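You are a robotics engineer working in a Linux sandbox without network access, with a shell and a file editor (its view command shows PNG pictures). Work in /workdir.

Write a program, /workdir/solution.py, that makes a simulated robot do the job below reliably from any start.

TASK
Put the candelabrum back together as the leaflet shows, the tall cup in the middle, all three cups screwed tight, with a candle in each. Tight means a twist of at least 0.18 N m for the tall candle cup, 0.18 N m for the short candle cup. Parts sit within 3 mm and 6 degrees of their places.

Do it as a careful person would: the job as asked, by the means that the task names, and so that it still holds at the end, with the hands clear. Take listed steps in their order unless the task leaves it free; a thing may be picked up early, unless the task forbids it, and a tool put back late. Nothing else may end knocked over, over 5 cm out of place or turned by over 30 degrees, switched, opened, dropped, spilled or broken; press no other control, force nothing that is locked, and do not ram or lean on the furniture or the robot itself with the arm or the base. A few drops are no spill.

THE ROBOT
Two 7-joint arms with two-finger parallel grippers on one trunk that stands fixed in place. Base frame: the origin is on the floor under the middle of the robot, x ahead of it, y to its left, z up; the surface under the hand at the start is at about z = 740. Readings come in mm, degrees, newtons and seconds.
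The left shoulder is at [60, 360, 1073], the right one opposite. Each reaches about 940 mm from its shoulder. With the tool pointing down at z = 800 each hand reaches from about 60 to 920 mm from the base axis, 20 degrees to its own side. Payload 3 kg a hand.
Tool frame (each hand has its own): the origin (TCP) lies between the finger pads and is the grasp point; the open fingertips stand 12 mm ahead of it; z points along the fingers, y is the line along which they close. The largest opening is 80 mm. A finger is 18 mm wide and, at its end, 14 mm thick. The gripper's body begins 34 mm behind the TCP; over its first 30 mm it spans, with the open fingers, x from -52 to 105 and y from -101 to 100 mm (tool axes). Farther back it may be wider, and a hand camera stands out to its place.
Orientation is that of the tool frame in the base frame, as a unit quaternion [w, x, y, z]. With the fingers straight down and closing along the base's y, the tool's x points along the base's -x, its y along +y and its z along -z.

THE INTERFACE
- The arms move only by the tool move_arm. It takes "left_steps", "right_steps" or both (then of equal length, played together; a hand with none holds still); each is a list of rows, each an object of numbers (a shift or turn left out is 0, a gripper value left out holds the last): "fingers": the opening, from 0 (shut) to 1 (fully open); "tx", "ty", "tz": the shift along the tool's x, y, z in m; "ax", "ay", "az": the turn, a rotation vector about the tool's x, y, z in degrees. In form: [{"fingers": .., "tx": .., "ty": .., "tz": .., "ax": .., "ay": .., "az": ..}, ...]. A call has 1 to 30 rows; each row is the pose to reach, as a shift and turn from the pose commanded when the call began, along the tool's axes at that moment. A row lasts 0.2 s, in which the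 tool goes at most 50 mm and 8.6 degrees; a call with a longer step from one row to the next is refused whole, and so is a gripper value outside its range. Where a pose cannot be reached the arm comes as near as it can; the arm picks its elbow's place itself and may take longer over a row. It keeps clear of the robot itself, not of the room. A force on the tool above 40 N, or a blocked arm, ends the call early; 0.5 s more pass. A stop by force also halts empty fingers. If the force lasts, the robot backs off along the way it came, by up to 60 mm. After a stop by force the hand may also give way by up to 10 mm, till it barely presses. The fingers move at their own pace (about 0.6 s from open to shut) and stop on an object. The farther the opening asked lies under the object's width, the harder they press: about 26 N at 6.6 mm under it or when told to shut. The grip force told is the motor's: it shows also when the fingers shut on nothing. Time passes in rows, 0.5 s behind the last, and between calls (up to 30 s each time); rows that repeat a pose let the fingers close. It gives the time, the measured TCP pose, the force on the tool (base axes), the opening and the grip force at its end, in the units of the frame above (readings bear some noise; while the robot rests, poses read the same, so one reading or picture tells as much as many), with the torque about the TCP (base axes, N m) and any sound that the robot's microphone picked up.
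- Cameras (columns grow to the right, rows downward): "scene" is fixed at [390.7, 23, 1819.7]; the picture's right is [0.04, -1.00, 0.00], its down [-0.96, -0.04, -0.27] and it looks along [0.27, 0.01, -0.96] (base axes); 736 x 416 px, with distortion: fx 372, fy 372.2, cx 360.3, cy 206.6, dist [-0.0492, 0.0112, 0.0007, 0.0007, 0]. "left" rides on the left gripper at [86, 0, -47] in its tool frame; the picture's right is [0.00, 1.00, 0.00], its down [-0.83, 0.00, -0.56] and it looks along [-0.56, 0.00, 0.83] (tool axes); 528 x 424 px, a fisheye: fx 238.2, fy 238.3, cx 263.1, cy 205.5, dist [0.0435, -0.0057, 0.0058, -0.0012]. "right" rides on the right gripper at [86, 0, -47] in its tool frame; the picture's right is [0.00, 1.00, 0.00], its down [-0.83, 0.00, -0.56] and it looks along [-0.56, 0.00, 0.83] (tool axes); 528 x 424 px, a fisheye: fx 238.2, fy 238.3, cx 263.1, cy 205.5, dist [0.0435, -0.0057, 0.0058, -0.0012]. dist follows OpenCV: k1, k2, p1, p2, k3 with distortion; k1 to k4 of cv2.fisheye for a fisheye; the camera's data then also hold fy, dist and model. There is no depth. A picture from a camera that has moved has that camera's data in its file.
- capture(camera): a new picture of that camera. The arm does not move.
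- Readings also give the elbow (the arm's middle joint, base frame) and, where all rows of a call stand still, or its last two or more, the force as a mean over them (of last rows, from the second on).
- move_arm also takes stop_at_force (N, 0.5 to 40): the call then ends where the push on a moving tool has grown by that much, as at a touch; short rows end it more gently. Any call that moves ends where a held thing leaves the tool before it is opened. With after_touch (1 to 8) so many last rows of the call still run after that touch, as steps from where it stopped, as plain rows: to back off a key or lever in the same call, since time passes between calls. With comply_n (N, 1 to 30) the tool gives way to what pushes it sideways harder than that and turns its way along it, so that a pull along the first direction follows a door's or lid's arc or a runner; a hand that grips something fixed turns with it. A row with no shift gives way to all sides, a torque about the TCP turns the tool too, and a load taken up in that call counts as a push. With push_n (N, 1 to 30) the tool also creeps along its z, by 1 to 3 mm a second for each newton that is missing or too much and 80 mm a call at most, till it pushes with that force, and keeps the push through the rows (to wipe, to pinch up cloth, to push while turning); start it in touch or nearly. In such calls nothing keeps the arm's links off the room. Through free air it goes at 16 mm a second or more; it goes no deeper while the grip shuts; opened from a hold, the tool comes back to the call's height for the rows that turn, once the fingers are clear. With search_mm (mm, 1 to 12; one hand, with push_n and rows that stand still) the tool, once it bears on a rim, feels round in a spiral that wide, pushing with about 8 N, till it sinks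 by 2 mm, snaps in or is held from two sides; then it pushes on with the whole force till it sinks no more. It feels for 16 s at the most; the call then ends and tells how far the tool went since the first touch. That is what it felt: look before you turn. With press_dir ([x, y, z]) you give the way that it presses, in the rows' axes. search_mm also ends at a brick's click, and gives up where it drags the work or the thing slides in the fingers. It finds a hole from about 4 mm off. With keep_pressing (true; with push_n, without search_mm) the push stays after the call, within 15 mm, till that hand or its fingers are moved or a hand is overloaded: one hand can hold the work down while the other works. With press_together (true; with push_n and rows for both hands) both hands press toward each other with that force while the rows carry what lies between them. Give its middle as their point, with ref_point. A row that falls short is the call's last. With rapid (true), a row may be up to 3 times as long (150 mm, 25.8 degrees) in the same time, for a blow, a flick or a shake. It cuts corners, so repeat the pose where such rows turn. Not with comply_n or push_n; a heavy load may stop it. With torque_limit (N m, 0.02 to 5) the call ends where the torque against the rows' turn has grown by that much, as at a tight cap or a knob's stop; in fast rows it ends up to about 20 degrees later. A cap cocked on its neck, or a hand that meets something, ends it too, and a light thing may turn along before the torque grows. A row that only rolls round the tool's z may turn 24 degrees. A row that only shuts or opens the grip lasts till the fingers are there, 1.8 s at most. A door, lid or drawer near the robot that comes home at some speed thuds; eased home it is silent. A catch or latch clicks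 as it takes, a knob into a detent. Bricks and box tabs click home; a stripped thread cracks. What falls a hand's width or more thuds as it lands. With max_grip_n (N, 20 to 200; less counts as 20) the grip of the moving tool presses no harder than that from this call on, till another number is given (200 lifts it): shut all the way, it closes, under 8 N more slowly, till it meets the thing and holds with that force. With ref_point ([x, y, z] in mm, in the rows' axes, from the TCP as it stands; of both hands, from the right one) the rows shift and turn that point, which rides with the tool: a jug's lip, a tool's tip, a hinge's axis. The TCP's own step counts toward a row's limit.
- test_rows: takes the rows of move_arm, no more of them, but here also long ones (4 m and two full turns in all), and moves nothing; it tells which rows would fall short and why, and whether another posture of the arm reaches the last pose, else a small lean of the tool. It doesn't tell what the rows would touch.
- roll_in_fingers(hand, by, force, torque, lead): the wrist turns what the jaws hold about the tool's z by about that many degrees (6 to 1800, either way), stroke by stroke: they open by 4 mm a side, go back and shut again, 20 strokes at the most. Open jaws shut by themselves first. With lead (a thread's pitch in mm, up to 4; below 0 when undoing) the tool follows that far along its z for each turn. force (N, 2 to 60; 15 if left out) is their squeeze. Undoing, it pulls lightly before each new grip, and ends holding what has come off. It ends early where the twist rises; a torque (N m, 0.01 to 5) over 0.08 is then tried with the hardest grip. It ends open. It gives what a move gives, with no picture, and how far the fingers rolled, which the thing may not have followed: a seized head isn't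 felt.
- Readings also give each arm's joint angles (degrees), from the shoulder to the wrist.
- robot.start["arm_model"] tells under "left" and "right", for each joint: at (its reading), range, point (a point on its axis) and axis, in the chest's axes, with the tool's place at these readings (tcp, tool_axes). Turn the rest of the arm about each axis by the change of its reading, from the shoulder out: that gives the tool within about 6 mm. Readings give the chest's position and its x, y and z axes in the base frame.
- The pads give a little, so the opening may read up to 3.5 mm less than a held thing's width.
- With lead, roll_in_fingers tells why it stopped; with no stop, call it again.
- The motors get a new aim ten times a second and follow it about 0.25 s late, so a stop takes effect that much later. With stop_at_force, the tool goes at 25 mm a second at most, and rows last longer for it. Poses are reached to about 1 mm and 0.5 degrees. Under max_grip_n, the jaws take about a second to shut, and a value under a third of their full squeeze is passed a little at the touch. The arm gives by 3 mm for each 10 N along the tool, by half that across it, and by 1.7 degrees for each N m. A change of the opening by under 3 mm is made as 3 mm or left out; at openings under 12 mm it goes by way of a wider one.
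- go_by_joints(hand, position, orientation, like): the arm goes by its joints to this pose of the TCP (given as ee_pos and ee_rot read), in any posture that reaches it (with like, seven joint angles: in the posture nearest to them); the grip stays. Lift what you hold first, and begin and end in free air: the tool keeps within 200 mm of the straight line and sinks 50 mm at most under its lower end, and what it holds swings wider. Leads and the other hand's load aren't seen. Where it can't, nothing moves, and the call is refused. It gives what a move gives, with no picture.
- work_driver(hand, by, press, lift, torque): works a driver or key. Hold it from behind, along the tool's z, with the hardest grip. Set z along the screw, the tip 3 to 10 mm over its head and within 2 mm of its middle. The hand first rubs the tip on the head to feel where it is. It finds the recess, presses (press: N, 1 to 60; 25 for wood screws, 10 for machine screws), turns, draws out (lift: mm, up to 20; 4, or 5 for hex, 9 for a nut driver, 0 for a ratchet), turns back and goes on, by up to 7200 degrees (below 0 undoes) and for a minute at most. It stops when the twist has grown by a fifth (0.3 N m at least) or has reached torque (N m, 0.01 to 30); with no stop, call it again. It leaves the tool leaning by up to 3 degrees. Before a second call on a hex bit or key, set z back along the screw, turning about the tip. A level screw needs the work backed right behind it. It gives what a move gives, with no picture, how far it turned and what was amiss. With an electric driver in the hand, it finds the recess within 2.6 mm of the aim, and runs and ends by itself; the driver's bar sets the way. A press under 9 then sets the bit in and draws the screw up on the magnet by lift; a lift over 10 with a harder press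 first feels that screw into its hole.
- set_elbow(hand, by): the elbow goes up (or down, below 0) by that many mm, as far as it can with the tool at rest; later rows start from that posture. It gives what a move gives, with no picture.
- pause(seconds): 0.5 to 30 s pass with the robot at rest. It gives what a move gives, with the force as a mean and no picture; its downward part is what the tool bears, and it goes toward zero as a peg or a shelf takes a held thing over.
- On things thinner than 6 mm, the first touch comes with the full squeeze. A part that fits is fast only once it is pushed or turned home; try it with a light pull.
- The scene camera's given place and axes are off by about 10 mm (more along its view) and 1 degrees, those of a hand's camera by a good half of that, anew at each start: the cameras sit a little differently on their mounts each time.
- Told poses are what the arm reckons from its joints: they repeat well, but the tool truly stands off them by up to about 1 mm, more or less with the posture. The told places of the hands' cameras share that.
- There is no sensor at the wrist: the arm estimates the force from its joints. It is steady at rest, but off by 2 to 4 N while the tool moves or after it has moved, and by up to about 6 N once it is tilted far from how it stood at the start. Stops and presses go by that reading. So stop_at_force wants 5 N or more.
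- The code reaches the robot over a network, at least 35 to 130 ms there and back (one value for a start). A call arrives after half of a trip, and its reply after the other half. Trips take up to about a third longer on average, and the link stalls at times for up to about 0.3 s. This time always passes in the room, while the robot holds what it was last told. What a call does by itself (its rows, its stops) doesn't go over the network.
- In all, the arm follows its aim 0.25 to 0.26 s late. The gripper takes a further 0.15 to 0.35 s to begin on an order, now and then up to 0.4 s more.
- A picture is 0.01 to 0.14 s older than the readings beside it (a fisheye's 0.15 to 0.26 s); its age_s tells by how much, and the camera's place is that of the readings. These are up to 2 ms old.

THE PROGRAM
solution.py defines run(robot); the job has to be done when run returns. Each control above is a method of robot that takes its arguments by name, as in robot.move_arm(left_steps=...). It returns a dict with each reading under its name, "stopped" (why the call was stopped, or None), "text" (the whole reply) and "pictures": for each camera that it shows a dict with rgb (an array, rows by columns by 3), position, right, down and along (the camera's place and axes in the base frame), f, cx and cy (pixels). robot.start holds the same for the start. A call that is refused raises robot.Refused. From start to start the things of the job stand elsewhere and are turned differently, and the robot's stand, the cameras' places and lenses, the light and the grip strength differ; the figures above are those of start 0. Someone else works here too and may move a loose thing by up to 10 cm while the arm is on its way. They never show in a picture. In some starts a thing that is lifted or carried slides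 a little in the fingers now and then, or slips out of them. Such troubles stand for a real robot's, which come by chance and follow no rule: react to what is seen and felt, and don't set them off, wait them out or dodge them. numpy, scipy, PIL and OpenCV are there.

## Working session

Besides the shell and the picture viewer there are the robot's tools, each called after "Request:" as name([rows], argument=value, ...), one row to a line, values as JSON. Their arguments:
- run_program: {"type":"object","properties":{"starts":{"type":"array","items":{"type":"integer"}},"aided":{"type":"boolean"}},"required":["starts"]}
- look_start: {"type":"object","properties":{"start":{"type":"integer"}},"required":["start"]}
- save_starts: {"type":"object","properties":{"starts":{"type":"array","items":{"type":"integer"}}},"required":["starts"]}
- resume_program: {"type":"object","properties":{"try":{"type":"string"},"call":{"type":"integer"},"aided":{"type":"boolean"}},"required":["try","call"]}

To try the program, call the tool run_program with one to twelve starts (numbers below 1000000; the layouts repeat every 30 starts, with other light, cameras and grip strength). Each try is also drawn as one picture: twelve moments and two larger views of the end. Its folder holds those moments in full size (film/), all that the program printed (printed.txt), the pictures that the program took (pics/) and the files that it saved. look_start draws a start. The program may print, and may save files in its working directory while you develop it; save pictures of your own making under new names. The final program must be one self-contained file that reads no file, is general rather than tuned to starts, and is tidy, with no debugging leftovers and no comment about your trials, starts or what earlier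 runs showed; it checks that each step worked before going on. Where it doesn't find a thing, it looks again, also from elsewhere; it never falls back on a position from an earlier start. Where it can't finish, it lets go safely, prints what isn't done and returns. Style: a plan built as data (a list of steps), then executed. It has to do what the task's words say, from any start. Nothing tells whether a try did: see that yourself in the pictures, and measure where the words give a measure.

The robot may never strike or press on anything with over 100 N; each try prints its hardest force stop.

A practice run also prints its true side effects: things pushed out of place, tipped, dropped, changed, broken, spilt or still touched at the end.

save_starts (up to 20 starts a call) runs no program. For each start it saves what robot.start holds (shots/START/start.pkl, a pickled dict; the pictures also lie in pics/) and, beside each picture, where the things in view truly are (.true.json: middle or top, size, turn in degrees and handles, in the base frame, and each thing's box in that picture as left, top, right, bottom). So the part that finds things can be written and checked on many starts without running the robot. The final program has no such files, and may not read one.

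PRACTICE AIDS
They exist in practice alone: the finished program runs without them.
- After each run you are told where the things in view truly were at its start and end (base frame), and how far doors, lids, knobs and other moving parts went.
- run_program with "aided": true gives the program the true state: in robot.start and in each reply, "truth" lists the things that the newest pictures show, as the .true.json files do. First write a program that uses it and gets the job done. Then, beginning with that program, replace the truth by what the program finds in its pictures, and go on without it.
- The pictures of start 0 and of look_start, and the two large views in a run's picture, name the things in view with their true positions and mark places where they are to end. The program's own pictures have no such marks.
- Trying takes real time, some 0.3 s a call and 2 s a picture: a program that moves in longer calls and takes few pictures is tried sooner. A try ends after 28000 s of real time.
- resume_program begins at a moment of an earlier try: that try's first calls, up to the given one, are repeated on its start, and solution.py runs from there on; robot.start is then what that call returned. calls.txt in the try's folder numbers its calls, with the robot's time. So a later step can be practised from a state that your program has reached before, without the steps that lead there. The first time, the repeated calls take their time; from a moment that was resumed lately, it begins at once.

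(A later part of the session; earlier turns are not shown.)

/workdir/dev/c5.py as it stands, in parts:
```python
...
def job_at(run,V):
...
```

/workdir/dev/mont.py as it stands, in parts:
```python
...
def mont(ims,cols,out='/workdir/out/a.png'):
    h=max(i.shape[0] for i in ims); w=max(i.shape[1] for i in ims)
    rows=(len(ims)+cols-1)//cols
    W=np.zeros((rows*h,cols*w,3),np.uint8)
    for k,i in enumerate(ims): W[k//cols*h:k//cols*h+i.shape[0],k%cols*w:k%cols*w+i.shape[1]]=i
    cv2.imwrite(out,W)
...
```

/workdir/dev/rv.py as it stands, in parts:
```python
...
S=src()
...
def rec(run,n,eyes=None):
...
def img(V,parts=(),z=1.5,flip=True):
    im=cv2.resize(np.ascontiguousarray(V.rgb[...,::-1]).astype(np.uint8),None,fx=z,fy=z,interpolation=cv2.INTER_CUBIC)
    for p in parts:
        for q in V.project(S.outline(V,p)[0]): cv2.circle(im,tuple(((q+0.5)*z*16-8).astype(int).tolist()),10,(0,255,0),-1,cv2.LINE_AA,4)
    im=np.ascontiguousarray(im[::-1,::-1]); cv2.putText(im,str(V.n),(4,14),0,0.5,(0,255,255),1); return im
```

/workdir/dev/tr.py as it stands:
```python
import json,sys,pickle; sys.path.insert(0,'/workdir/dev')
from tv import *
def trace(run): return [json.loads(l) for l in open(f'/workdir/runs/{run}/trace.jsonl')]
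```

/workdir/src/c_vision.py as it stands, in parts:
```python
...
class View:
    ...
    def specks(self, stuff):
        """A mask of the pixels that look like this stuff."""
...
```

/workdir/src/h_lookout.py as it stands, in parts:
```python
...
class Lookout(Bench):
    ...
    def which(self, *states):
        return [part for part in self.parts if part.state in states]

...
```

Request:
run_program(starts=[0,25,10,13], aided=true)

```text
start 0: the program ran to its end; ended at 903 s after 381 calls; force stops 0; side effects: none; picture: runs/017_start0/film.png
truly, at the start (base frame, mm): marble base middle [529.0, 154.0, 829.0], turned -101.0 degrees; bell foot middle [536.0, 308.0, 750.0], turned -102.0 degrees; fluted stem middle [433.0, 300.0, 760.0], turned 19.0 degrees; ruby glass ball middle [597.0, 389.0, 754.0], turned 13.0 degrees; beaded collar middle [797.0, 141.0, 745.0], turned 75.0 degrees; cross arm middle [769.0, 448.0, 753.0], turned 54.0 degrees; spool neck middle [657.0, 98.0, 749.0], turned 124.0 degrees; drip pan middle [641.0, 26.0, 745.0], turned -176.0 degrees; dinner candle middle [642.0, -32.0, 773.0], turned -163.0 degrees; drip pan middle [807.0, 51.0, 745.0], turned 31.0 degrees; dinner candle middle [592.0, -122.0, 773.0], turned -100.0 degrees; drip pan middle [558.0, -25.0, 745.0], turned -67.0 degrees; dinner candle middle [889.0, -207.0, 773.0], turned -148.0 degrees; tall candle cup middle [700.0, 219.0, 755.0], turned -158.0 degrees; short candle cup middle [733.0, 61.0, 758.0], turned -122.0 degrees; short candle cup middle [623.0, -181.0, 758.0], turned -133.0 degrees
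truly, at the end (base frame, mm): marble base middle [528.0, 154.0, 829.0], turned -102.0 degrees; bell foot middle [527.0, 154.0, 785.0], turned -113.0 degrees; fluted stem middle [527.0, 154.0, 815.0], turned 8.0 degrees; cross arm middle [528.0, 154.0, 886.0], turned 64.0 degrees; drip pan middle [527.0, 154.0, 908.0], turned 173.0 degrees; dinner candle middle [492.0, 78.0, 939.0], turned -173.0 degrees; drip pan middle [564.0, 232.0, 890.0], turned -86.0 degrees; dinner candle middle [565.0, 232.0, 939.0], turned -96.0 degrees; drip pan middle [491.0, 78.0, 890.0], turned -3.0 degrees; dinner candle middle [528.0, 154.0, 966.0], turned -143.0 degrees; tall candle cup middle [528.0, 154.0, 929.0], turned -68.0 degrees; short candle cup middle [564.0, 231.0, 907.0], turned -134.0 degrees; short candle cup middle [491.0, 78.0, 907.0], turned -146.0 degrees; knurled nut middle [610.0, -522.0, 832.0], turned -90.0 degrees; dial bridge middle [610.0, -610.0, 830.0], turned -90.0 degrees; escape wheel middle [601.0, -664.0, 805.0], turned -90.0 degrees
Trying again: the tall candle cup isn't where it was.
The candelabrum is put together.
calls 381 t 903.5 real 2259

start 25: the program ran to its end; ended at 974 s after 425 calls; force stops 0; side effects: none; picture: runs/017_start25/film.png
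truly, at the start (base frame, mm): marble base middle [830.0, 110.0, 829.0], turned -105.0 degrees; bell foot middle [599.0, 431.0, 750.0], turned -175.0 degrees; fluted stem middle [876.0, 490.0, 760.0], turned -93.0 degrees; ruby glass ball middle [687.0, 337.0, 754.0], turned -175.0 degrees; beaded collar middle [768.0, 274.0, 745.0], turned 92.0 degrees; cross arm middle [555.0, 286.0, 753.0], turned 105.0 degrees; spool neck middle [768.0, 421.0, 749.0], turned -32.0 degrees; drip pan middle [515.0, 120.0, 745.0], turned -26.0 degrees; dinner candle middle [637.0, 137.0, 773.0], turned 118.0 degrees; drip pan middle [682.0, 218.0, 745.0], turned 126.0 degrees; dinner candle middle [532.0, -127.0, 773.0], turned -79.0 degrees; drip pan middle [661.0, -102.0, 745.0], turned -46.0 degrees; dinner candle middle [658.0, -224.0, 773.0], turned 71.0 degrees; tall candle cup middle [621.0, -25.0, 755.0], turned 31.0 degrees; short candle cup middle [643.0, 73.0, 758.0], turned -11.0 degrees; short candle cup middle [758.0, -170.0, 758.0], turned -35.0 degrees
truly, at the end (base frame, mm): marble base middle [770.0, 110.0, 829.0], turned -104.0 degrees; bell foot middle [771.0, 111.0, 785.0], turned -180.0 degrees; fluted stem middle [771.0, 110.0, 815.0], turned -97.0 degrees; ruby glass ball middle [770.0, 111.0, 849.0], turned -180.0 degrees; beaded collar middle [771.0, 110.0, 868.0], turned 87.0 degrees; cross arm middle [771.0, 110.0, 886.0], turned 70.0 degrees; spool neck middle [770.0, 110.0, 894.0], turned -24.0 degrees; drip pan middle [800.0, 191.0, 890.0], turned -136.0 degrees; dinner candle middle [740.0, 31.0, 939.0], turned 108.0 degrees; drip pan middle [770.0, 110.0, 908.0], turned 120.0 degrees; dinner candle middle [800.0, 190.0, 939.0], turned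 -68.0 degrees; drip pan middle [742.0, 31.0, 890.0], turned 24.0 degrees; dinner candle middle [658.0, -224.0, 773.0], turned 71.0 degrees; tall candle cup middle [770.0, 110.0, 929.0], turned -22.0 degrees; short candle cup middle [800.0, 190.0, 907.0], turned -49.0 degrees; short candle cup middle [741.0, 31.0, 907.0], turned -27.0 degrees
Trying again: the candle isn't at its place.
Trying again: the candle isn't at its place.
Gave up: can't find the candle. Not done: put the candle (side); put the candle (middle).
calls 425 t 974.4 real 2373

start 10: the program ran to its end; ended at 1075 s after 446 calls; force stops 0; side effects: none; picture: runs/017_start10/film.png
truly, at the start (base frame, mm): marble base middle [603.0, 79.0, 829.0], turned -95.0 degrees; bell foot middle [792.0, 341.0, 750.0], turned -93.0 degrees; fluted stem middle [724.0, 420.0, 760.0], turned -82.0 degrees; ruby glass ball middle [438.0, 366.0, 754.0], turned 166.0 degrees; beaded collar middle [477.0, 165.0, 745.0], turned 95.0 degrees; cross arm middle [740.0, 263.0, 753.0], turned -9.0 degrees; spool neck middle [549.0, 213.0, 749.0], turned 129.0 degrees; drip pan middle [529.0, -112.0, 745.0], turned -44.0 degrees; dinner candle middle [430.0, 104.0, 773.0], turned -155.0 degrees; drip pan middle [753.0, 120.0, 745.0], turned -155.0 degrees; dinner candle middle [655.0, 189.0, 773.0], turned -13.0 degrees; drip pan middle [519.0, -207.0, 745.0], turned 171.0 degrees; dinner candle middle [837.0, -19.0, 773.0], turned -77.0 degrees; tall candle cup middle [464.0, 282.0, 755.0], turned 71.0 degrees; short candle cup middle [823.0, 79.0, 758.0], turned -98.0 degrees; short candle cup middle [631.0, -147.0, 758.0], turned 105.0 degrees
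truly, at the end (base frame, mm): marble base middle [603.0, 79.0, 829.0], turned -95.0 degrees; bell foot middle [603.0, 79.0, 785.0], turned -90.0 degrees; fluted stem middle [602.0, 79.0, 815.0], turned -79.0 degrees; ruby glass ball middle [603.0, 79.0, 849.0], turned 168.0 degrees; beaded collar middle [603.0, 79.0, 868.0], turned 98.0 degrees; cross arm middle [603.0, 79.0, 886.0], turned -88.0 degrees; spool neck middle [602.0, 79.0, 894.0], turned 132.0 degrees; drip pan middle [606.0, -6.0, 890.0], turned 94.0 degrees; dinner candle middle [599.0, 164.0, 939.0], turned -152.0 degrees; drip pan middle [603.0, 79.0, 908.0], turned -127.0 degrees; dinner candle middle [607.0, -7.0, 939.0], turned -26.0 degrees; drip pan middle [599.0, 164.0, 890.0], turned 48.0 degrees; dinner candle middle [602.0, 79.0, 966.0], turned 120.0 degrees; tall candle cup middle [603.0, 79.0, 929.0], turned 38.0 degrees; short candle cup middle [599.0, 164.0, 907.0], turned -114.0 degrees; short candle cup middle [606.0, -6.0, 907.0], turned 86.0 degrees
Trying again: the candle isn't at its place.
Trying again: the candle isn't where it was.
Gave up: can't find the candle. Not done: put the candle (middle).
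calls 446 t 1075.0 real 2547

start 13: the program ran to its end; ended at 430 s after 248 calls; force stops 0; side effects: none; picture: runs/017_start13/film.png
truly, at the start (base frame, mm): marble base middle [584.0, 214.0, 829.0], turned 88.0 degrees; bell foot middle [383.0, 139.0, 750.0], turned -3.0 degrees; fluted stem middle [586.0, 461.0, 760.0], turned -135.0 degrees; ruby glass ball middle [560.0, 369.0, 754.0], turned -150.0 degrees; beaded collar middle [494.0, 376.0, 745.0], turned 37.0 degrees; cross arm middle [776.0, 299.0, 753.0], turned -69.0 degrees; spool neck middle [446.0, 241.0, 749.0], turned -150.0 degrees; drip pan middle [413.0, -9.0, 745.0], turned 103.0 degrees; dinner candle middle [894.0, -29.0, 773.0], turned 18.0 degrees; drip pan middle [622.0, -64.0, 745.0], turned 50.0 degrees; dinner candle middle [670.0, -157.0, 773.0], turned -71.0 degrees; drip pan middle [519.0, -74.0, 745.0], turned -3.0 degrees; dinner candle middle [846.0, -236.0, 773.0], turned 130.0 degrees; tall candle cup middle [598.0, 25.0, 755.0], turned -175.0 degrees; short candle cup middle [746.0, 77.0, 758.0], turned -38.0 degrees; short candle cup middle [646.0, -234.0, 758.0], turned -104.0 degrees
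truly, at the end (base frame, mm): marble base middle [584.0, 214.0, 829.0], turned 88.0 degrees; bell foot middle [584.0, 215.0, 785.0], turned -6.0 degrees; fluted stem middle [584.0, 214.0, 815.0], turned -135.0 degrees; ruby glass ball middle [563.0, 365.0, 754.0], turned -143.0 degrees; beaded collar middle [420.0, 120.0, 745.0], turned 37.0 degrees; cross arm middle [380.0, -200.0, 753.0], turned -69.0 degrees; spool neck middle [399.0, 221.0, 749.0], turned -153.0 degrees; drip pan middle [413.0, -9.0, 745.0], turned 103.0 degrees; dinner candle middle [894.0, -29.0, 773.0], turned 18.0 degrees; drip pan middle [622.0, -64.0, 745.0], turned 50.0 degrees; dinner candle middle [670.0, -157.0, 773.0], turned -71.0 degrees; drip pan middle [519.0, -74.0, 745.0], turned -3.0 degrees; dinner candle middle [846.0, -236.0, 773.0], turned 130.0 degrees; tall candle cup middle [598.0, 25.0, 755.0], turned -175.0 degrees; short candle cup middle [746.0, 77.0, 758.0], turned -38.0 degrees; short candle cup middle [646.0, -234.0, 758.0], turned -104.0 degrees
Trying again: the bell foot isn't where it was.
Trying again: the ruby glass ball slipped out of the fingers.
Trying again: the spool neck slipped out of the fingers.
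Gave up: it went wrong too often. Not done: put the ruby glass ball (middle); put the beaded collar (middle); put the cross arm (middle); put the spool neck (middle); put the drip pan (middle); put the tall candle cup (middle); tighten the tall candle cup (middle); put the drip pan (side); put the drip pan (side); put the short candle cup (side); tighten the short candle cup (side); put the short candle cup (side); tighten the short candle cup (side); put the candle (side); put the candle (side); put the candle (middle).
calls 248 t 430.1 real 777
```

```bash
cd /workdir; for s in 0 25 10; do echo == $s; grep -v 'follow_swing view -> 0.00\|lower' runs/017_start$s/log.txt | sed -n '/tighten/,$p' | cut -c1-170; done
```

```text
== 0
[190 t=367] tighten tighten the tall candle cup (middle)
[192 t=369]    aim view 0 -> [528.7, 154.4, 956.0]
[195 t=424]    run_down left tall candle cup@[528.7, 154.4, 908.0] tighten the tall candle cup (middle) -> False
[198 t=464]    run_down left tall candle cup@[528.7, 154.4, 906.7] tighten the tall candle cup (middle) -> True
[213 t=477]    twist left 45.70 -> 0.31
[216 t=480]    is_seated tall candle cup@[528.7, 154.4, 906.7] view -> True
[216 t=480] pick right drip pan@[558.4, -25.3, 740.0] [558.4, -25.3, 753.5, -30.0, 0.0]
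[226 t=500] mount right put the drip pan (side) [494.4, 76.6, 913.9, 36.2, 0.0]
[228 t=504]    hold changed drip pan@[-0.1, 0.0, 13.9] drip pan@[-0.1, 0.7, 13.9] [ 0. -0. -0.]
[228 t=504]    aim view 1 -> [494.0, 77.4, 900.0]
[233 t=511]    is_seated drip pan@[493.8, 76.9, 885.0] view -> True
[233 t=511] pick left drip pan@[806.7, 50.5, 740.0] [805.7, 50.3, 755.1, 15.0, 12.0]
[238 t=524]    put loose drip pan@[806.7, 50.5, 740.0] -> drip pan@[808.9, 51.4, 740.0] [0. 0. 1.]
[241 t=529] mount left put the drip pan (side) [563.9, 233.1, 916.0, -99.3, 11.9]
[243 t=535]    hold changed drip pan@[2.1, 0.0, 15.9] drip pan@[2.1, 0.0, 15.9] [ 0. -0.  0.]
[243 t=535]    aim view -1 -> [562.7, 231.5, 900.0]
[249 t=545]    is_seated drip pan@[563.0, 232.2, 885.0] view -> True
[249 t=545] pick left short candle cup@[732.8, 60.4, 740.0] [732.8, 60.4, 777.0, -90.0, 0.0]
[256 t=557] mount left put the short candle cup (side) [563.0, 232.0, 937.4, -83.8, 0.2]
[258 t=561]    hold changed short candle cup@[0.3, 0.0, 37.4] short candle cup@[0.3, 0.2, 37.4] [-0. -0. -0.]
[258 t=561]    aim view -1 -> [562.8, 232.7, 900.0]
[263 t=566]    is_seated short candle cup@[562.6, 232.3, 892.5] view -> True
[263 t=566] tighten tighten the short candle cup (side)
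[265 t=568]    aim view -1 -> [562.5, 232.1, 928.5]
[268 t=624]    run_down left short candle cup@[562.6, 232.4, 890.0] tighten the short candle cup (side) -> False
[271 t=664]    run_down left short candle cup@[562.6, 232.4, 888.7] tighten the short candle cup (side) -> True
[286 t=677]    twist left 45.10 -> 0.27
[289 t=680]    is_seated short candle cup@[562.6, 232.4, 888.7] view -> True
[289 t=680] pick left short candle cup@[623.3, -180.9, 740.0] [623.3, -180.9, 777.0, -90.0, 0.0]
[298 t=695] mount left put the short candle cup (side) [494.8, 77.2, 936.7, -83.5, 0.1]
[300 t=699]    hold changed short candle cup@[-0.7, 0.0, 36.7] short candle cup@[-0.7, 0.0, 36.7] [ 0. -0. -0.]
[300 t=699]    aim view 1 -> [492.5, 78.6, 900.0]
[306 t=708]    is_seated short candle cup@[492.1, 77.7, 892.5] view -> True
[306 t=708] tighten tighten the short candle cup (side)
[308 t=713]    aim view 1 -> [492.0, 77.3, 928.5]
[311 t=758]    run_down left short candle cup@[492.2, 77.6, 890.0] tighten the short candle cup (side) -> False
[314 t=793]    run_down left short candle cup@[492.2, 77.6, 888.7] tighten the short candle cup (side) -> True
[329 t=810]    twist left 45.10 -> 0.36
[332 t=813]    is_seated short candle cup@[492.2, 77.6, 888.7] view -> True
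[332 t=813] pick left candle@[641.4, -32.0, 740.0] [641.4, -32.0, 794.0, 45.0, 0.0]
[339 t=823] mount left put the candle (side) [492.6, 77.9, 978.5, 34.6, -0.0]
[341 t=827]    hold changed candle@[0.4, 0.0, 54.0] candle@[0.4, 0.4, 54.0] [ 0. -0. -0.]
[341 t=827]    aim view 1 -> [490.7, 77.8, 924.7]
[346 t=834]    is_seated candle@[490.9, 78.3, 907.5] view -> True
[346 t=834] pick left candle@[592.0, -122.2, 740.0] [592.0, -122.2, 794.0, 30.0, 0.0]
[353 t=843] mount left put the candle (side) [566.6, 230.6, 978.5, 33.6, -0.4]
[355 t=849]    hold changed candle@[-0.3, 0.0, 54.0] candle@[-0.3, 0.4, 54.0] [-0. -0.  0.]
[355 t=849]    aim view -1 -> [564.0, 231.3, 924.7]
[360 t=855]    is_seated candle@[564.2, 231.7, 907.5] view -> True
[360 t=855] pick right candle@[888.2, -206.8, 740.0] [886.3, -207.3, 793.6, 15.0, 24.0]
[368 t=870] mount right put the candle (middle) [526.8, 153.7, 1005.0, 20.3, 24.0]
[371 t=877]    aim view 0 -> [528.2, 155.1, 951.7]
[377 t=894]    is_seated candle@[528.2, 155.1, 934.5] view -> False
[379 t=897]    is_seated candle@[528.2, 155.1, 934.5] view -> True
== 25
[175 t=331] tighten tighten the tall candle cup (middle)
[177 t=333]    aim view 0 -> [771.6, 110.6, 956.0]
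[180 t=380]    run_down left tall candle cup@[771.6, 110.6, 908.0] tighten the tall candle cup (middle) -> False
[183 t=416]    run_down left tall candle cup@[771.6, 110.6, 906.7] tighten the tall candle cup (middle) -> True
[198 t=433]    twist left 45.70 -> 0.43
[201 t=436]    is_seated tall candle cup@[771.6, 110.6, 906.7] view -> True
[201 t=436] pick left drip pan@[661.0, -101.2, 740.0] [661.0, -101.2, 753.5, -30.0, 0.0]
[208 t=447] mount left put the drip pan (side) [743.7, 30.6, 914.5, 40.7, 0.3]
[210 t=451]    hold changed drip pan@[0.4, 0.0, 14.5] drip pan@[0.4, -0.4, 11.8] [-0.   1.6  0. ]
[210 t=451]    aim view 1 -> [743.2, 31.1, 900.0]
[216 t=460]    is_seated drip pan@[743.0, 30.5, 885.0] view -> True
[216 t=460] pick left drip pan@[515.1, 120.1, 740.0] [515.1, 120.1, 753.5, 30.0, 0.0]
[223 t=471] mount left put the drip pan (side) [800.2, 190.3, 913.3, -79.6, -0.3]
[225 t=477]    hold changed drip pan@[0.3, 0.0, 13.3] drip pan@[0.3, -0.2, 13.3] [ 0. -0.  0.]
[225 t=477]    aim view -1 -> [799.3, 191.8, 900.0]
[230 t=484]    is_seated drip pan@[799.0, 191.0, 885.0] view -> True
[230 t=484] pick left short candle cup@[642.4, 72.5, 740.0] [642.4, 72.5, 777.0, -45.0, 0.0]
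[237 t=494] mount left put the short candle cup (side) [799.3, 190.5, 937.2, -63.9, 0.3]
[239 t=498]    hold changed short candle cup@[0.8, 0.0, 37.2] short candle cup@[0.8, -0.4, 37.2] [ 0. -0.  0.]
[239 t=498]    aim view -1 -> [799.1, 191.1, 900.0]
[244 t=504]    is_seated short candle cup@[799.1, 191.0, 892.5] view -> True
[244 t=504] tighten tighten the short candle cup (side)
[246 t=506]    aim view -1 -> [799.4, 191.2, 928.5]
[249 t=562]    run_down left short candle cup@[799.3, 190.9, 890.0] tighten the short candle cup (side) -> False
[252 t=602]    run_down left short candle cup@[799.3, 190.9, 888.7] tighten the short candle cup (side) -> True
[267 t=616]    twist left 45.10 -> 0.32
[270 t=619]    is_seated short candle cup@[799.3, 190.9, 888.7] view -> True
[270 t=619] pick right short candle cup@[758.4, -169.6, 740.0] [758.4, -169.6, 777.0, 0.0, 0.0]
[278 t=636] mount right put the short candle cup (side) [743.5, 30.1, 937.1, 26.0, 0.1]
[280 t=640]    hold changed short candle cup@[-0.3, 0.0, 37.1] short candle cup@[-0.3, 0.8, 37.1] [-0.  0. -0.]
[280 t=640]    aim view 1 -> [741.7, 31.8, 900.0]
[285 t=646]    is_seated short candle cup@[741.4, 31.1, 892.5] view -> True
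[285 t=646] tighten tighten the short candle cup (side)
[287 t=648]    aim view 1 -> [741.0, 31.9, 928.5]
[290 t=705]    run_down right short candle cup@[740.8, 31.4, 890.0] tighten the short candle cup (side) -> False
[293 t=745]    run_down right short candle cup@[740.8, 31.4, 888.8] tighten the short candle cup (side) -> True
[308 t=760]    twist right 45.10 -> 0.27
[311 t=762]    is_seated short candle cup@[740.8, 31.4, 888.8] view -> True
[311 t=762] pick left candle@[636.9, 136.7, 740.0] [636.9, 136.7, 794.0, 0.0, 0.0]
[319 t=779] mount left put the candle (side) [741.1, 31.3, 978.8, -6.2, 0.0]
[321 t=783]    hold changed candle@[0.4, 0.0, 54.3] candle@[-1.8, -0.1, 56.4] [-0.  -3.7 -0. ]
[321 t=783]    aim view 1 -> [742.1, 30.7, 924.8]
[326 t=789]    is_seated candle@[742.1, 30.8, 907.5] view -> False
[328 t=792]    is_seated candle@[742.1, 30.8, 907.5] view -> False
[330 t=795]    put lost candle@[742.1, 30.8, 907.5] -> candle@[738.3, 32.1, 907.5] [0. 0. 1.]
[330 t=795] pick left candle@[738.3, 32.1, 907.5] [738.3, 32.1, 961.5, -30.0, 0.0]
[334 t=799]    put loose candle@[738.3, 32.1, 907.5] -> candle@[739.9, 31.6, 907.5] [0. 0. 1.]
[337 t=803] mount left put the candle (side) [741.5, 31.3, 978.6, -35.2, 0.0]
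[339 t=805]    hold changed candle@[-0.8, 0.0, 54.1] candle@[-0.8, -0.3, 54.1] [0. 0. 0.]
[339 t=805]    aim view 1 -> [742.4, 30.0, 924.8]
[344 t=811]    is_seated candle@[742.7, 30.6, 907.5] view -> True
[344 t=811] pick left candle@[532.0, -127.1, 740.0] [532.0, -127.1, 794.0, -45.0, 0.0]
[351 t=821] mount left put the candle (side) [800.8, 190.3, 978.8, -34.9, -0.1]
[353 t=827]    aim view -1 -> [799.7, 191.2, 924.7]
[358 t=834]    is_seated candle@[799.6, 190.8, 907.5] view -> False
[360 t=836]    is_seated candle@[799.6, 190.8, 907.5] view -> False
== 10
[177 t=356] tighten tighten the tall candle cup (middle)
[179 t=357]    aim view 0 -> [602.8, 79.8, 956.0]
[182 t=415]    run_down left tall candle cup@[602.8, 79.8, 908.0] tighten the tall candle cup (middle) -> False
[185 t=459]    run_down left tall candle cup@[602.8, 79.8, 906.6] tighten the tall candle cup (middle) -> True
[200 t=472]    twist left 45.70 -> 0.28
[203 t=475]    is_seated tall candle cup@[602.8, 79.8, 906.6] view -> True
[203 t=475] pick left drip pan@[529.8, -112.2, 740.0] [529.8, -112.2, 753.5, -75.0, 0.0]
[210 t=485] mount left put the drip pan (side) [607.6, -4.6, 913.2, 63.1, -0.1]
[213 t=492]    aim view 1 -> [605.9, -6.0, 900.0]
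[218 t=498]    is_seated drip pan@[605.9, -5.2, 885.0] view -> True
[218 t=498] pick left drip pan@[519.2, -207.5, 740.0] [519.2, -207.5, 753.5, 60.0, 0.0]
[225 t=509] mount left put the drip pan (side) [600.0, 164.4, 913.2, -57.9, 0.0]
[228 t=516]    hold changed drip pan@[0.4, 0.0, 13.2] drip pan@[0.4, -0.2, 13.2] [ 0.  0. -0.]
[228 t=516]    aim view -1 -> [599.4, 164.4, 900.0]
[233 t=523]    is_seated drip pan@[599.4, 164.7, 885.0] view -> True
[233 t=523] pick left short candle cup@[439.1, -19.8, 740.0] [439.1, -19.8, 777.0, -60.0, 0.0]
[240 t=533] mount left put the short candle cup (side) [599.4, 164.6, 937.1, -57.7, 0.1]
[242 t=538]    aim view -1 -> [599.2, 164.4, 900.0]
[247 t=543]    is_seated short candle cup@[599.2, 164.7, 892.5] view -> True
[247 t=543] tighten tighten the short candle cup (side)
[249 t=545]    aim view -1 -> [598.9, 164.3, 928.5]
[252 t=593]    run_down left short candle cup@[598.9, 164.7, 890.0] tighten the short candle cup (side) -> False
[255 t=639]    run_down left short candle cup@[598.9, 164.7, 888.7] tighten the short candle cup (side) -> True
[270 t=652]    twist left 45.10 -> 0.51
[273 t=655]    is_seated short candle cup@[598.9, 164.7, 888.7] view -> True
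[273 t=655] pick left short candle cup@[630.8, -146.9, 740.0] [630.8, -146.9, 777.0, -60.0, 0.0]
[277 t=661]    put loose short candle cup@[630.8, -146.9, 740.0] -> short candle cup@[629.8, -145.6, 740.0] [0. 0. 1.]
[280 t=666] mount left put the short candle cup (side) [606.8, -5.2, 937.5, -57.3, 0.1]
[282 t=670]    hold changed short candle cup@[0.2, 0.0, 37.5] short candle cup@[0.2, -0.2, 37.5] [ 0.  0. -0.]
[282 t=670]    aim view 1 -> [605.3, -4.3, 900.0]
[287 t=675]    is_seated short candle cup@[605.4, -5.2, 892.5] view -> True
[287 t=675] tighten tighten the short candle cup (side)
[290 t=685]    aim view 1 -> [606.5, -6.1, 928.5]
[293 t=734]    run_down right short candle cup@[606.5, -5.1, 890.0] tighten the short candle cup (side) -> False
[296 t=780]    run_down right short candle cup@[606.5, -5.1, 888.7] tighten the short candle cup (side) -> True
[311 t=793]    twist right 45.10 -> 0.40
[314 t=796]    is_seated short candle cup@[606.5, -5.1, 888.7] view -> True
[314 t=796] pick left candle@[654.4, 189.1, 740.0] [654.9, 191.1, 793.6, -105.0, 24.0]
[324 t=816] mount left put the candle (side) [607.6, -2.9, 978.1, -117.6, 24.0]
[326 t=820]    hold changed candle@[19.5, 0.0, 50.0] candle@[19.5, -0.3, 50.0] [ 0. -0.  0.]
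[326 t=820]    aim view 1 -> [605.8, -6.2, 924.7]
[331 t=827]    is_seated candle@[605.8, -5.2, 907.5] view -> True
[331 t=827] pick left candle@[429.3, 104.0, 740.0] [429.3, 104.0, 794.0, -120.0, 0.0]
[338 t=836] mount left put the candle (side) [599.6, 164.3, 977.9, -118.0, 0.1]
[340 t=841]    hold changed candle@[0.6, 0.0, 53.4] candle@[-1.0, 0.4, 55.7] [-0.  -2.7 -0. ]
[340 t=841]    aim view -1 -> [598.6, 163.7, 924.7]
[345 t=847]    is_seated candle@[598.6, 164.7, 907.5] view -> True
[345 t=847] pick right candle@[836.4, -19.1, 740.0] [835.5, -22.7, 792.4, -105.0, -47.0]
[353 t=865] put_down right
[357 t=880]    hold changed candle@[-35.7, 0.0, 38.2] candle@[-38.8, 0.4, 40.9] [-0.  -0.5  0. ]
[361 t=885] pick left candle@[440.3, -0.7, 740.0] [440.3, -0.7, 794.0, 0.0, 0.0]
[369 t=902] mount left put the candle (middle) [602.1, 79.8, 1004.8, 2.9, 0.0]
[371 t=906]    hold changed candle@[-0.7, 0.0, 53.3] candle@[-2.7, -0.3, 56.2] [-0.  -3.3  0. ]
[371 t=906]    aim view 0 -> [602.6, 79.1, 951.6]
[376 t=912]    is_seated candle@[602.6, 79.1, 934.5] view -> False
[378 t=915]    is_seated candle@[602.6, 79.1, 934.5] view -> False
[380 t=918]    put lost candle@[602.6, 79.1, 934.5] -> candle@[787.8, 3.2, 740.0] [0. 0. 1.]
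[380 t=918] pick left candle@[787.8, 3.2, 740.0] [787.8, 5.2, 793.6, -90.0, 24.0]
[382 t=922]   !! pick Upset the candle isn't where it was
```

View /workdir/runs/017_start0/film.png

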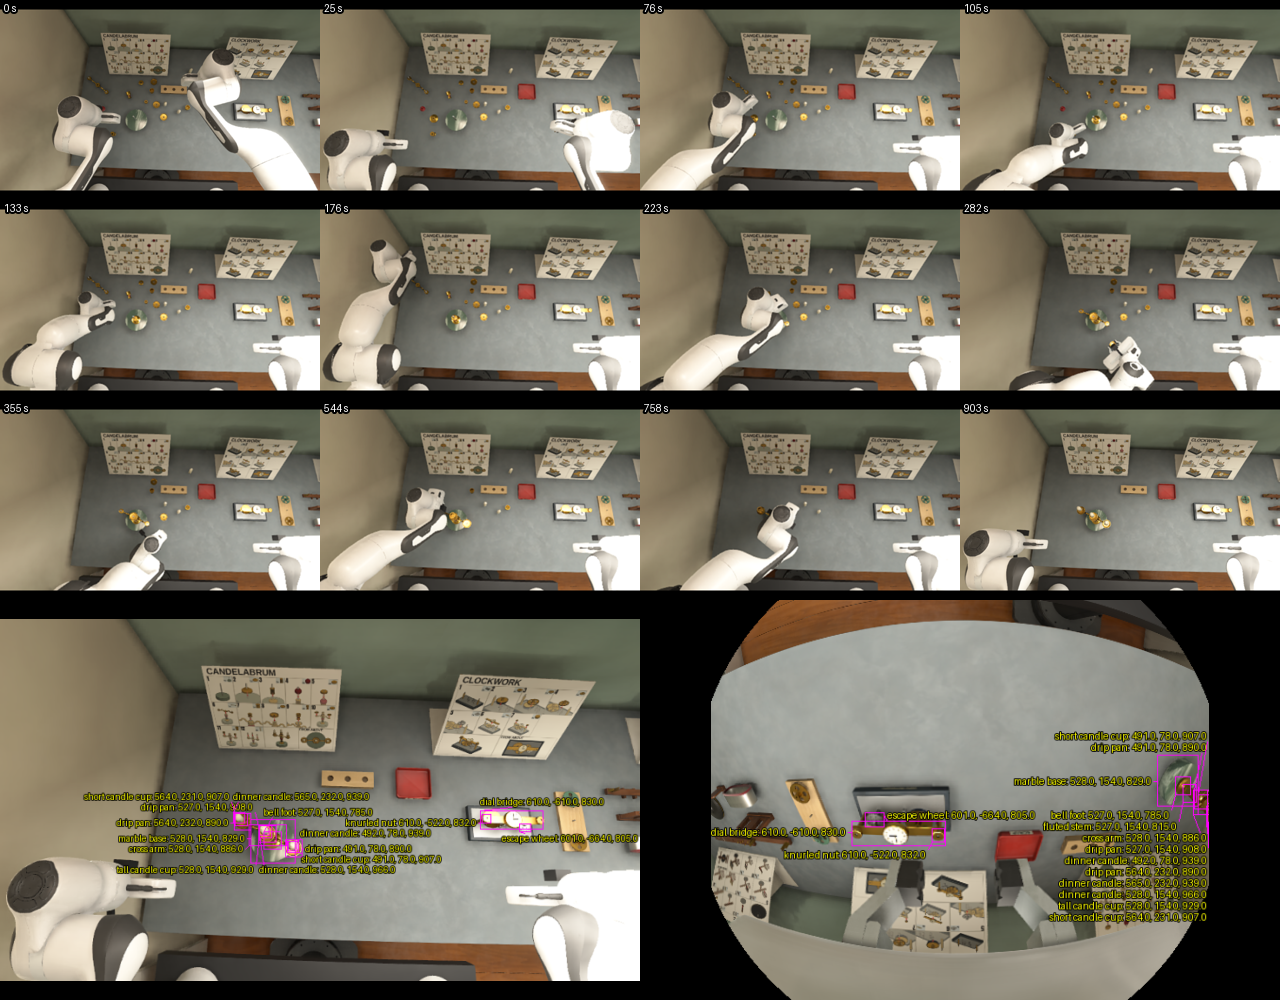

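```bash
cd /workdir && export OMP_NUM_THREADS=1 && cat > dev/c7.py <<'E'
import sys; sys.path.insert(0,'/workdir/dev')
from rv import *
import re
for run in sys.argv[1:]:
    T={r['n']:r for r in trace(run)}; log=open(f'/workdir/runs/{run}/log.txt').read()
    def yaws(n):
        return {t['name'].split()[0]+(str(round(t['centre'][1])) if 'short' in t['name'] else ''):t['yaw'] for t in T[n].get('truth') or [] if t['name'] in('marble base','cross arm') or 'cup' in t['name'] and t['centre'][2]>800}
    for m in re.finditer(r'\[(\d+) t=\d+\]    twist (\w+) \S+ -> (\S+)',log):
        n,h=int(m[1]),m[2]; k=n
        while T[k]['call']!='roll_in_fingers': k-=1
        rolls=[(T[j]['fingers rolled'],bool(T[j]['stopped'])) for j in range(k-7,k+1) if T[j]['call']=='roll_in_fingers']
        print(run,n,h,m[3],rolls,'grip',max(T[j][h+'_gripper_force'] for j in range(k,n)),'z',T[n][h+'_ee_pos'][2]-740,'\n    ',[T[j][h+'_ft_torque'][2] for j in range(k+3,n+1)],'F',T[n-1][h+'_ft_force'],'\n    ',yaws(k),yaws(n+3))
    last=[r for r in T.values() if r.get('truth')][-1]
    seen={}
    for r in T.values():
        for t in r.get('truth') or []:
            if t['centre'][2]>780: seen[t['name'],round(t['centre'][1]/40)]=(r['n'],t['centre'],t['tilt'],t['foot_top_z'])
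    for k,v in seen.items():
        if v[0]>len(T)-60: print('   ',k[0],v)
E
python dev/c7.py 017_start0 017_start25 017_start10
```

```text
017_start0 213 left 0.31 [(720.0, False), (376.0, True)] grip 26.3 z 202.60000000000002 
     [0.19, 0.23, 0.07, 0.07, 0.1, 0.09, 0.09, 0.27, 0.42, 0.38, 0.44, 0.5, 0.07] F [1.2, 0.4, 2.1] 
     {'marble': -101.0, 'cross': 66.0, 'tall': -54.0} {'marble': -101.0, 'cross': 66.0, 'tall': -66.0}
017_start0 286 left 0.27 [(720.0, False), (379.0, True)] grip 26.2 z 175.79999999999995 
     [0.14, 0.13, 0.14, -0.02, 0.07, 0.09, 0.11, 0.5, 0.49, 0.33, 0.21, 0.43, 0.05] F [4.1, -1.6, -1.2] 
     {'marble': -100.0, 'cross': 66.0, 'tall': -66.0, 'short232': -131.0} {'marble': -101.0, 'cross': 66.0, 'tall': -67.0, 'short232': -132.0}
017_start0 329 left 0.36 [(720.0, False), (370.0, True)] grip 26.4 z 176.29999999999995 
     [0.09, 0.13, 0.14, 0.06, 0.1, 0.03, 0.08, 0.45, 0.5, 0.55, 0.35, 0.41, 0.12] F [-0.7, 0.0, -0.6] 
     {'marble': -101.0, 'cross': 65.0, 'tall': -67.0, 'short231': -133.0, 'short77': -138.0} {'marble': -102.0, 'cross': 64.0, 'tall': -68.0, 'short231': -134.0, 'short78': -146.0}
    marble base (381, [528.0, 154.0, 829.0], 0, [740.0, 919.0])
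    bell foot (381, [527.0, 154.0, 785.0], 0, [775.0, 795.0])
    fluted stem (381, [527.0, 154.0, 815.0], 0, [795.0, 835.0])
    ruby glass ball (381, [527.0, 154.0, 849.0], 0, [835.0, 863.0])
    beaded collar (381, [527.0, 154.0, 868.0], 0, [863.0, 873.0])
    cross arm (381, [528.0, 154.0, 886.0], 0, [873.0, 900.0])
    spool neck (381, [527.0, 154.0, 894.0], 0, [885.0, 903.0])
    drip pan (381, [527.0, 154.0, 908.0], 0, [903.0, 913.0])
    tall candle cup (381, [528.0, 154.0, 929.0], 0, [907.0, 952.0])
    drip pan (381, [491.0, 78.0, 890.0], 0, [885.0, 895.0])
    drip pan (381, [564.0, 232.0, 890.0], 0, [885.0, 895.0])
    short candle cup (381, [564.0, 231.0, 907.0], 0, [889.0, 925.0])
    short candle cup (381, [491.0, 78.0, 907.0], 0, [889.0, 925.0])
    dinner candle (381, [492.0, 78.0, 939.0], 0, [906.0, 972.0])
    dinner candle (381, [565.0, 232.0, 939.0], 0, [906.0, 972.0])
    dinner candle (369, [773.0, -85.0, 1025.0], 0, [992.0, 1058.0])
    dinner candle (381, [528.0, 154.0, 966.0], 0, [933.0, 999.0])
017_start25 198 left 0.43 [(720.0, False), (372.0, True)] grip 30.7 z 202.70000000000005 
     [-0.07, -0.09, -0.1, -0.08, -0.06, -0.05, -0.03, 0.24, 0.21, 0.4, 0.39, 0.42, -0.04] F [-0.6, -0.4, 1.0] 
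     {'marble': -104.0, 'cross': 70.0, 'tall': -3.0} {'marble': -104.0, 'cross': 70.0, 'tall': -22.0}
017_start25 267 left 0.32 [(720.0, False), (369.0, True)] grip 30.4 z 175.0 
     [0.04, 0.02, -0.01, -0.06, -0.08, -0.06, -0.05, 0.36, 0.24, 0.16, 0.32, 0.45, 0.01] F [-0.9, -1.5, 0.9] 
     {'marble': -104.0, 'cross': 70.0, 'tall': -22.0, 'short191': -44.0} {'marble': -104.0, 'cross': 70.0, 'tall': -22.0, 'short191': -49.0}
017_start25 308 right 0.27 [(720.0, False), (359.0, True)] grip 30.3 z 174.89999999999998 
     [0.39, 0.37, 0.22, 0.18, 0.16, 0.4, 0.44, 0.59, 0.59, 0.32, 0.61, 0.69, 0.16] F [-0.3, 0.4, -0.1] 
     {'marble': -104.0, 'cross': 70.0, 'tall': -22.0, 'short190': -49.0, 'short31': -25.0} {'marble': -105.0, 'cross': 70.0, 'tall': -22.0, 'short190': -49.0, 'short31': -27.0}
    marble base (425, [770.0, 110.0, 829.0], 0, [740.0, 919.0])
    bell foot (425, [771.0, 111.0, 785.0], 0, [775.0, 795.0])
    fluted stem (425, [771.0, 110.0, 815.0], 0, [795.0, 835.0])
    ruby glass ball (425, [770.0, 111.0, 849.0], 0, [835.0, 863.0])
    beaded collar (425, [771.0, 110.0, 868.0], 0, [863.0, 873.0])
    cross arm (425, [771.0, 110.0, 886.0], 0, [873.0, 900.0])
    spool neck (425, [770.0, 110.0, 894.0], 0, [885.0, 903.0])
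    drip pan (425, [770.0, 110.0, 908.0], 0, [903.0, 913.0])
    tall candle cup (425, [770.0, 110.0, 929.0], 0, [907.0, 952.0])
    drip pan (425, [742.0, 31.0, 890.0], 0, [885.0, 895.0])
    drip pan (425, [800.0, 191.0, 890.0], 0, [885.0, 895.0])
    short candle cup (425, [800.0, 190.0, 907.0], 0, [889.0, 925.0])
    short candle cup (425, [741.0, 31.0, 907.0], 0, [889.0, 925.0])
    dinner candle (425, [740.0, 31.0, 939.0], 0, [906.0, 972.0])
    dinner candle (425, [800.0, 190.0, 939.0], 0, [906.0, 972.0])
017_start10 200 left 0.28 [(720.0, False), (408.0, True)] grip 37.3 z 202.29999999999995 
     [-0.03, 0.05, 0.01, 0.02, 0.02, 0.01, 0.03, 0.23, 0.29, 0.22, 0.33, 0.35, 0.04] F [0.2, 0.9, 1.5] 
     {'marble': -95.0, 'cross': -88.0, 'tall': 56.0} {'marble': -95.0, 'cross': -88.0, 'tall': 37.0}
017_start10 270 left 0.51 [(720.0, False), (364.0, True)] grip 36.8 z 175.60000000000002 
     [0.0, 0.04, 0.03, 0.04, 0.12, 0.12, 0.07, 0.26, 0.57, 0.54, 0.65, 0.51, 0.11] F [1.2, 0.4, 1.0] 
     {'marble': -95.0, 'cross': -87.0, 'tall': 38.0, 'short164': -106.0} {'marble': -95.0, 'cross': -87.0, 'tall': 38.0, 'short164': -114.0}
017_start10 311 right 0.40 [(720.0, False), (364.0, True)] grip 37.1 z 175.0 
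     [0.0, -0.12, 0.03, 0.02, -0.05, -0.03, -0.1, 0.2, 0.26, 0.48, 0.44, 0.33, 0.03] F [-1.5, -2.7, 0.0] 
     {'marble': -95.0, 'cross': -87.0, 'tall': 38.0, 'short164': -114.0, 'short-6': 94.0} {'marble': -95.0, 'cross': -88.0, 'tall': 38.0, 'short164': -114.0, 'short-6': 86.0}
    marble base (446, [603.0, 79.0, 829.0], 0, [740.0, 919.0])
    bell foot (446, [603.0, 79.0, 785.0], 0, [775.0, 795.0])
    fluted stem (446, [602.0, 79.0, 815.0], 0, [795.0, 835.0])
    ruby glass ball (446, [603.0, 79.0, 849.0], 0, [835.0, 863.0])
    beaded collar (446, [603.0, 79.0, 868.0], 0, [863.0, 873.0])
    cross arm (446, [603.0, 79.0, 886.0], 0, [873.0, 900.0])
    spool neck (446, [602.0, 79.0, 894.0], 0, [885.0, 903.0])
    drip pan (446, [603.0, 79.0, 908.0], 0, [903.0, 913.0])
    tall candle cup (446, [603.0, 79.0, 929.0], 0, [907.0, 952.0])
    drip pan (446, [606.0, -6.0, 890.0], 0, [885.0, 895.0])
    drip pan (446, [599.0, 164.0, 890.0], 0, [885.0, 895.0])
    short candle cup (446, [599.0, 164.0, 907.0], 0, [889.0, 925.0])
    short candle cup (446, [606.0, -6.0, 907.0], 0, [889.0, 925.0])
    dinner candle (446, [607.0, -7.0, 939.0], 0, [906.0, 972.0])
    dinner candle (446, [599.0, 164.0, 939.0], 0, [906.0, 972.0])
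    dinner candle (446, [602.0, 79.0, 966.0], 0, [933.0, 999.0])
```

```bash
cd /workdir && export OMP_NUM_THREADS=1 && cat > dev/c6.py <<'E'
import sys; sys.path.insert(0,'/workdir/dev')
from c5 import *
ims=[]
for run,n in [('017_start0',377),('017_start25',321),('017_start25',326),('017_start25',360),('017_start10',371),('017_start10',378)]:
    V=rec(run,n); J,h=job_at(run,V)
    bad=[p for p in J.which('fitted') if p.kind is S.CANDLE]+([V.load] if V.load else [])
    a=img(V,bad,1.0)
    sp=cv2.resize(V.specks('wax')[::-1,::-1].astype(np.uint8),a.shape[1::-1])>0
    b=a.copy(); b[sp]=(0.5*b[sp]+[127,0,127]).astype(np.uint8)
    ims+= [a,b]
mont(ims,4)
E
python dev/c6.py
```

```text
(no output)
```

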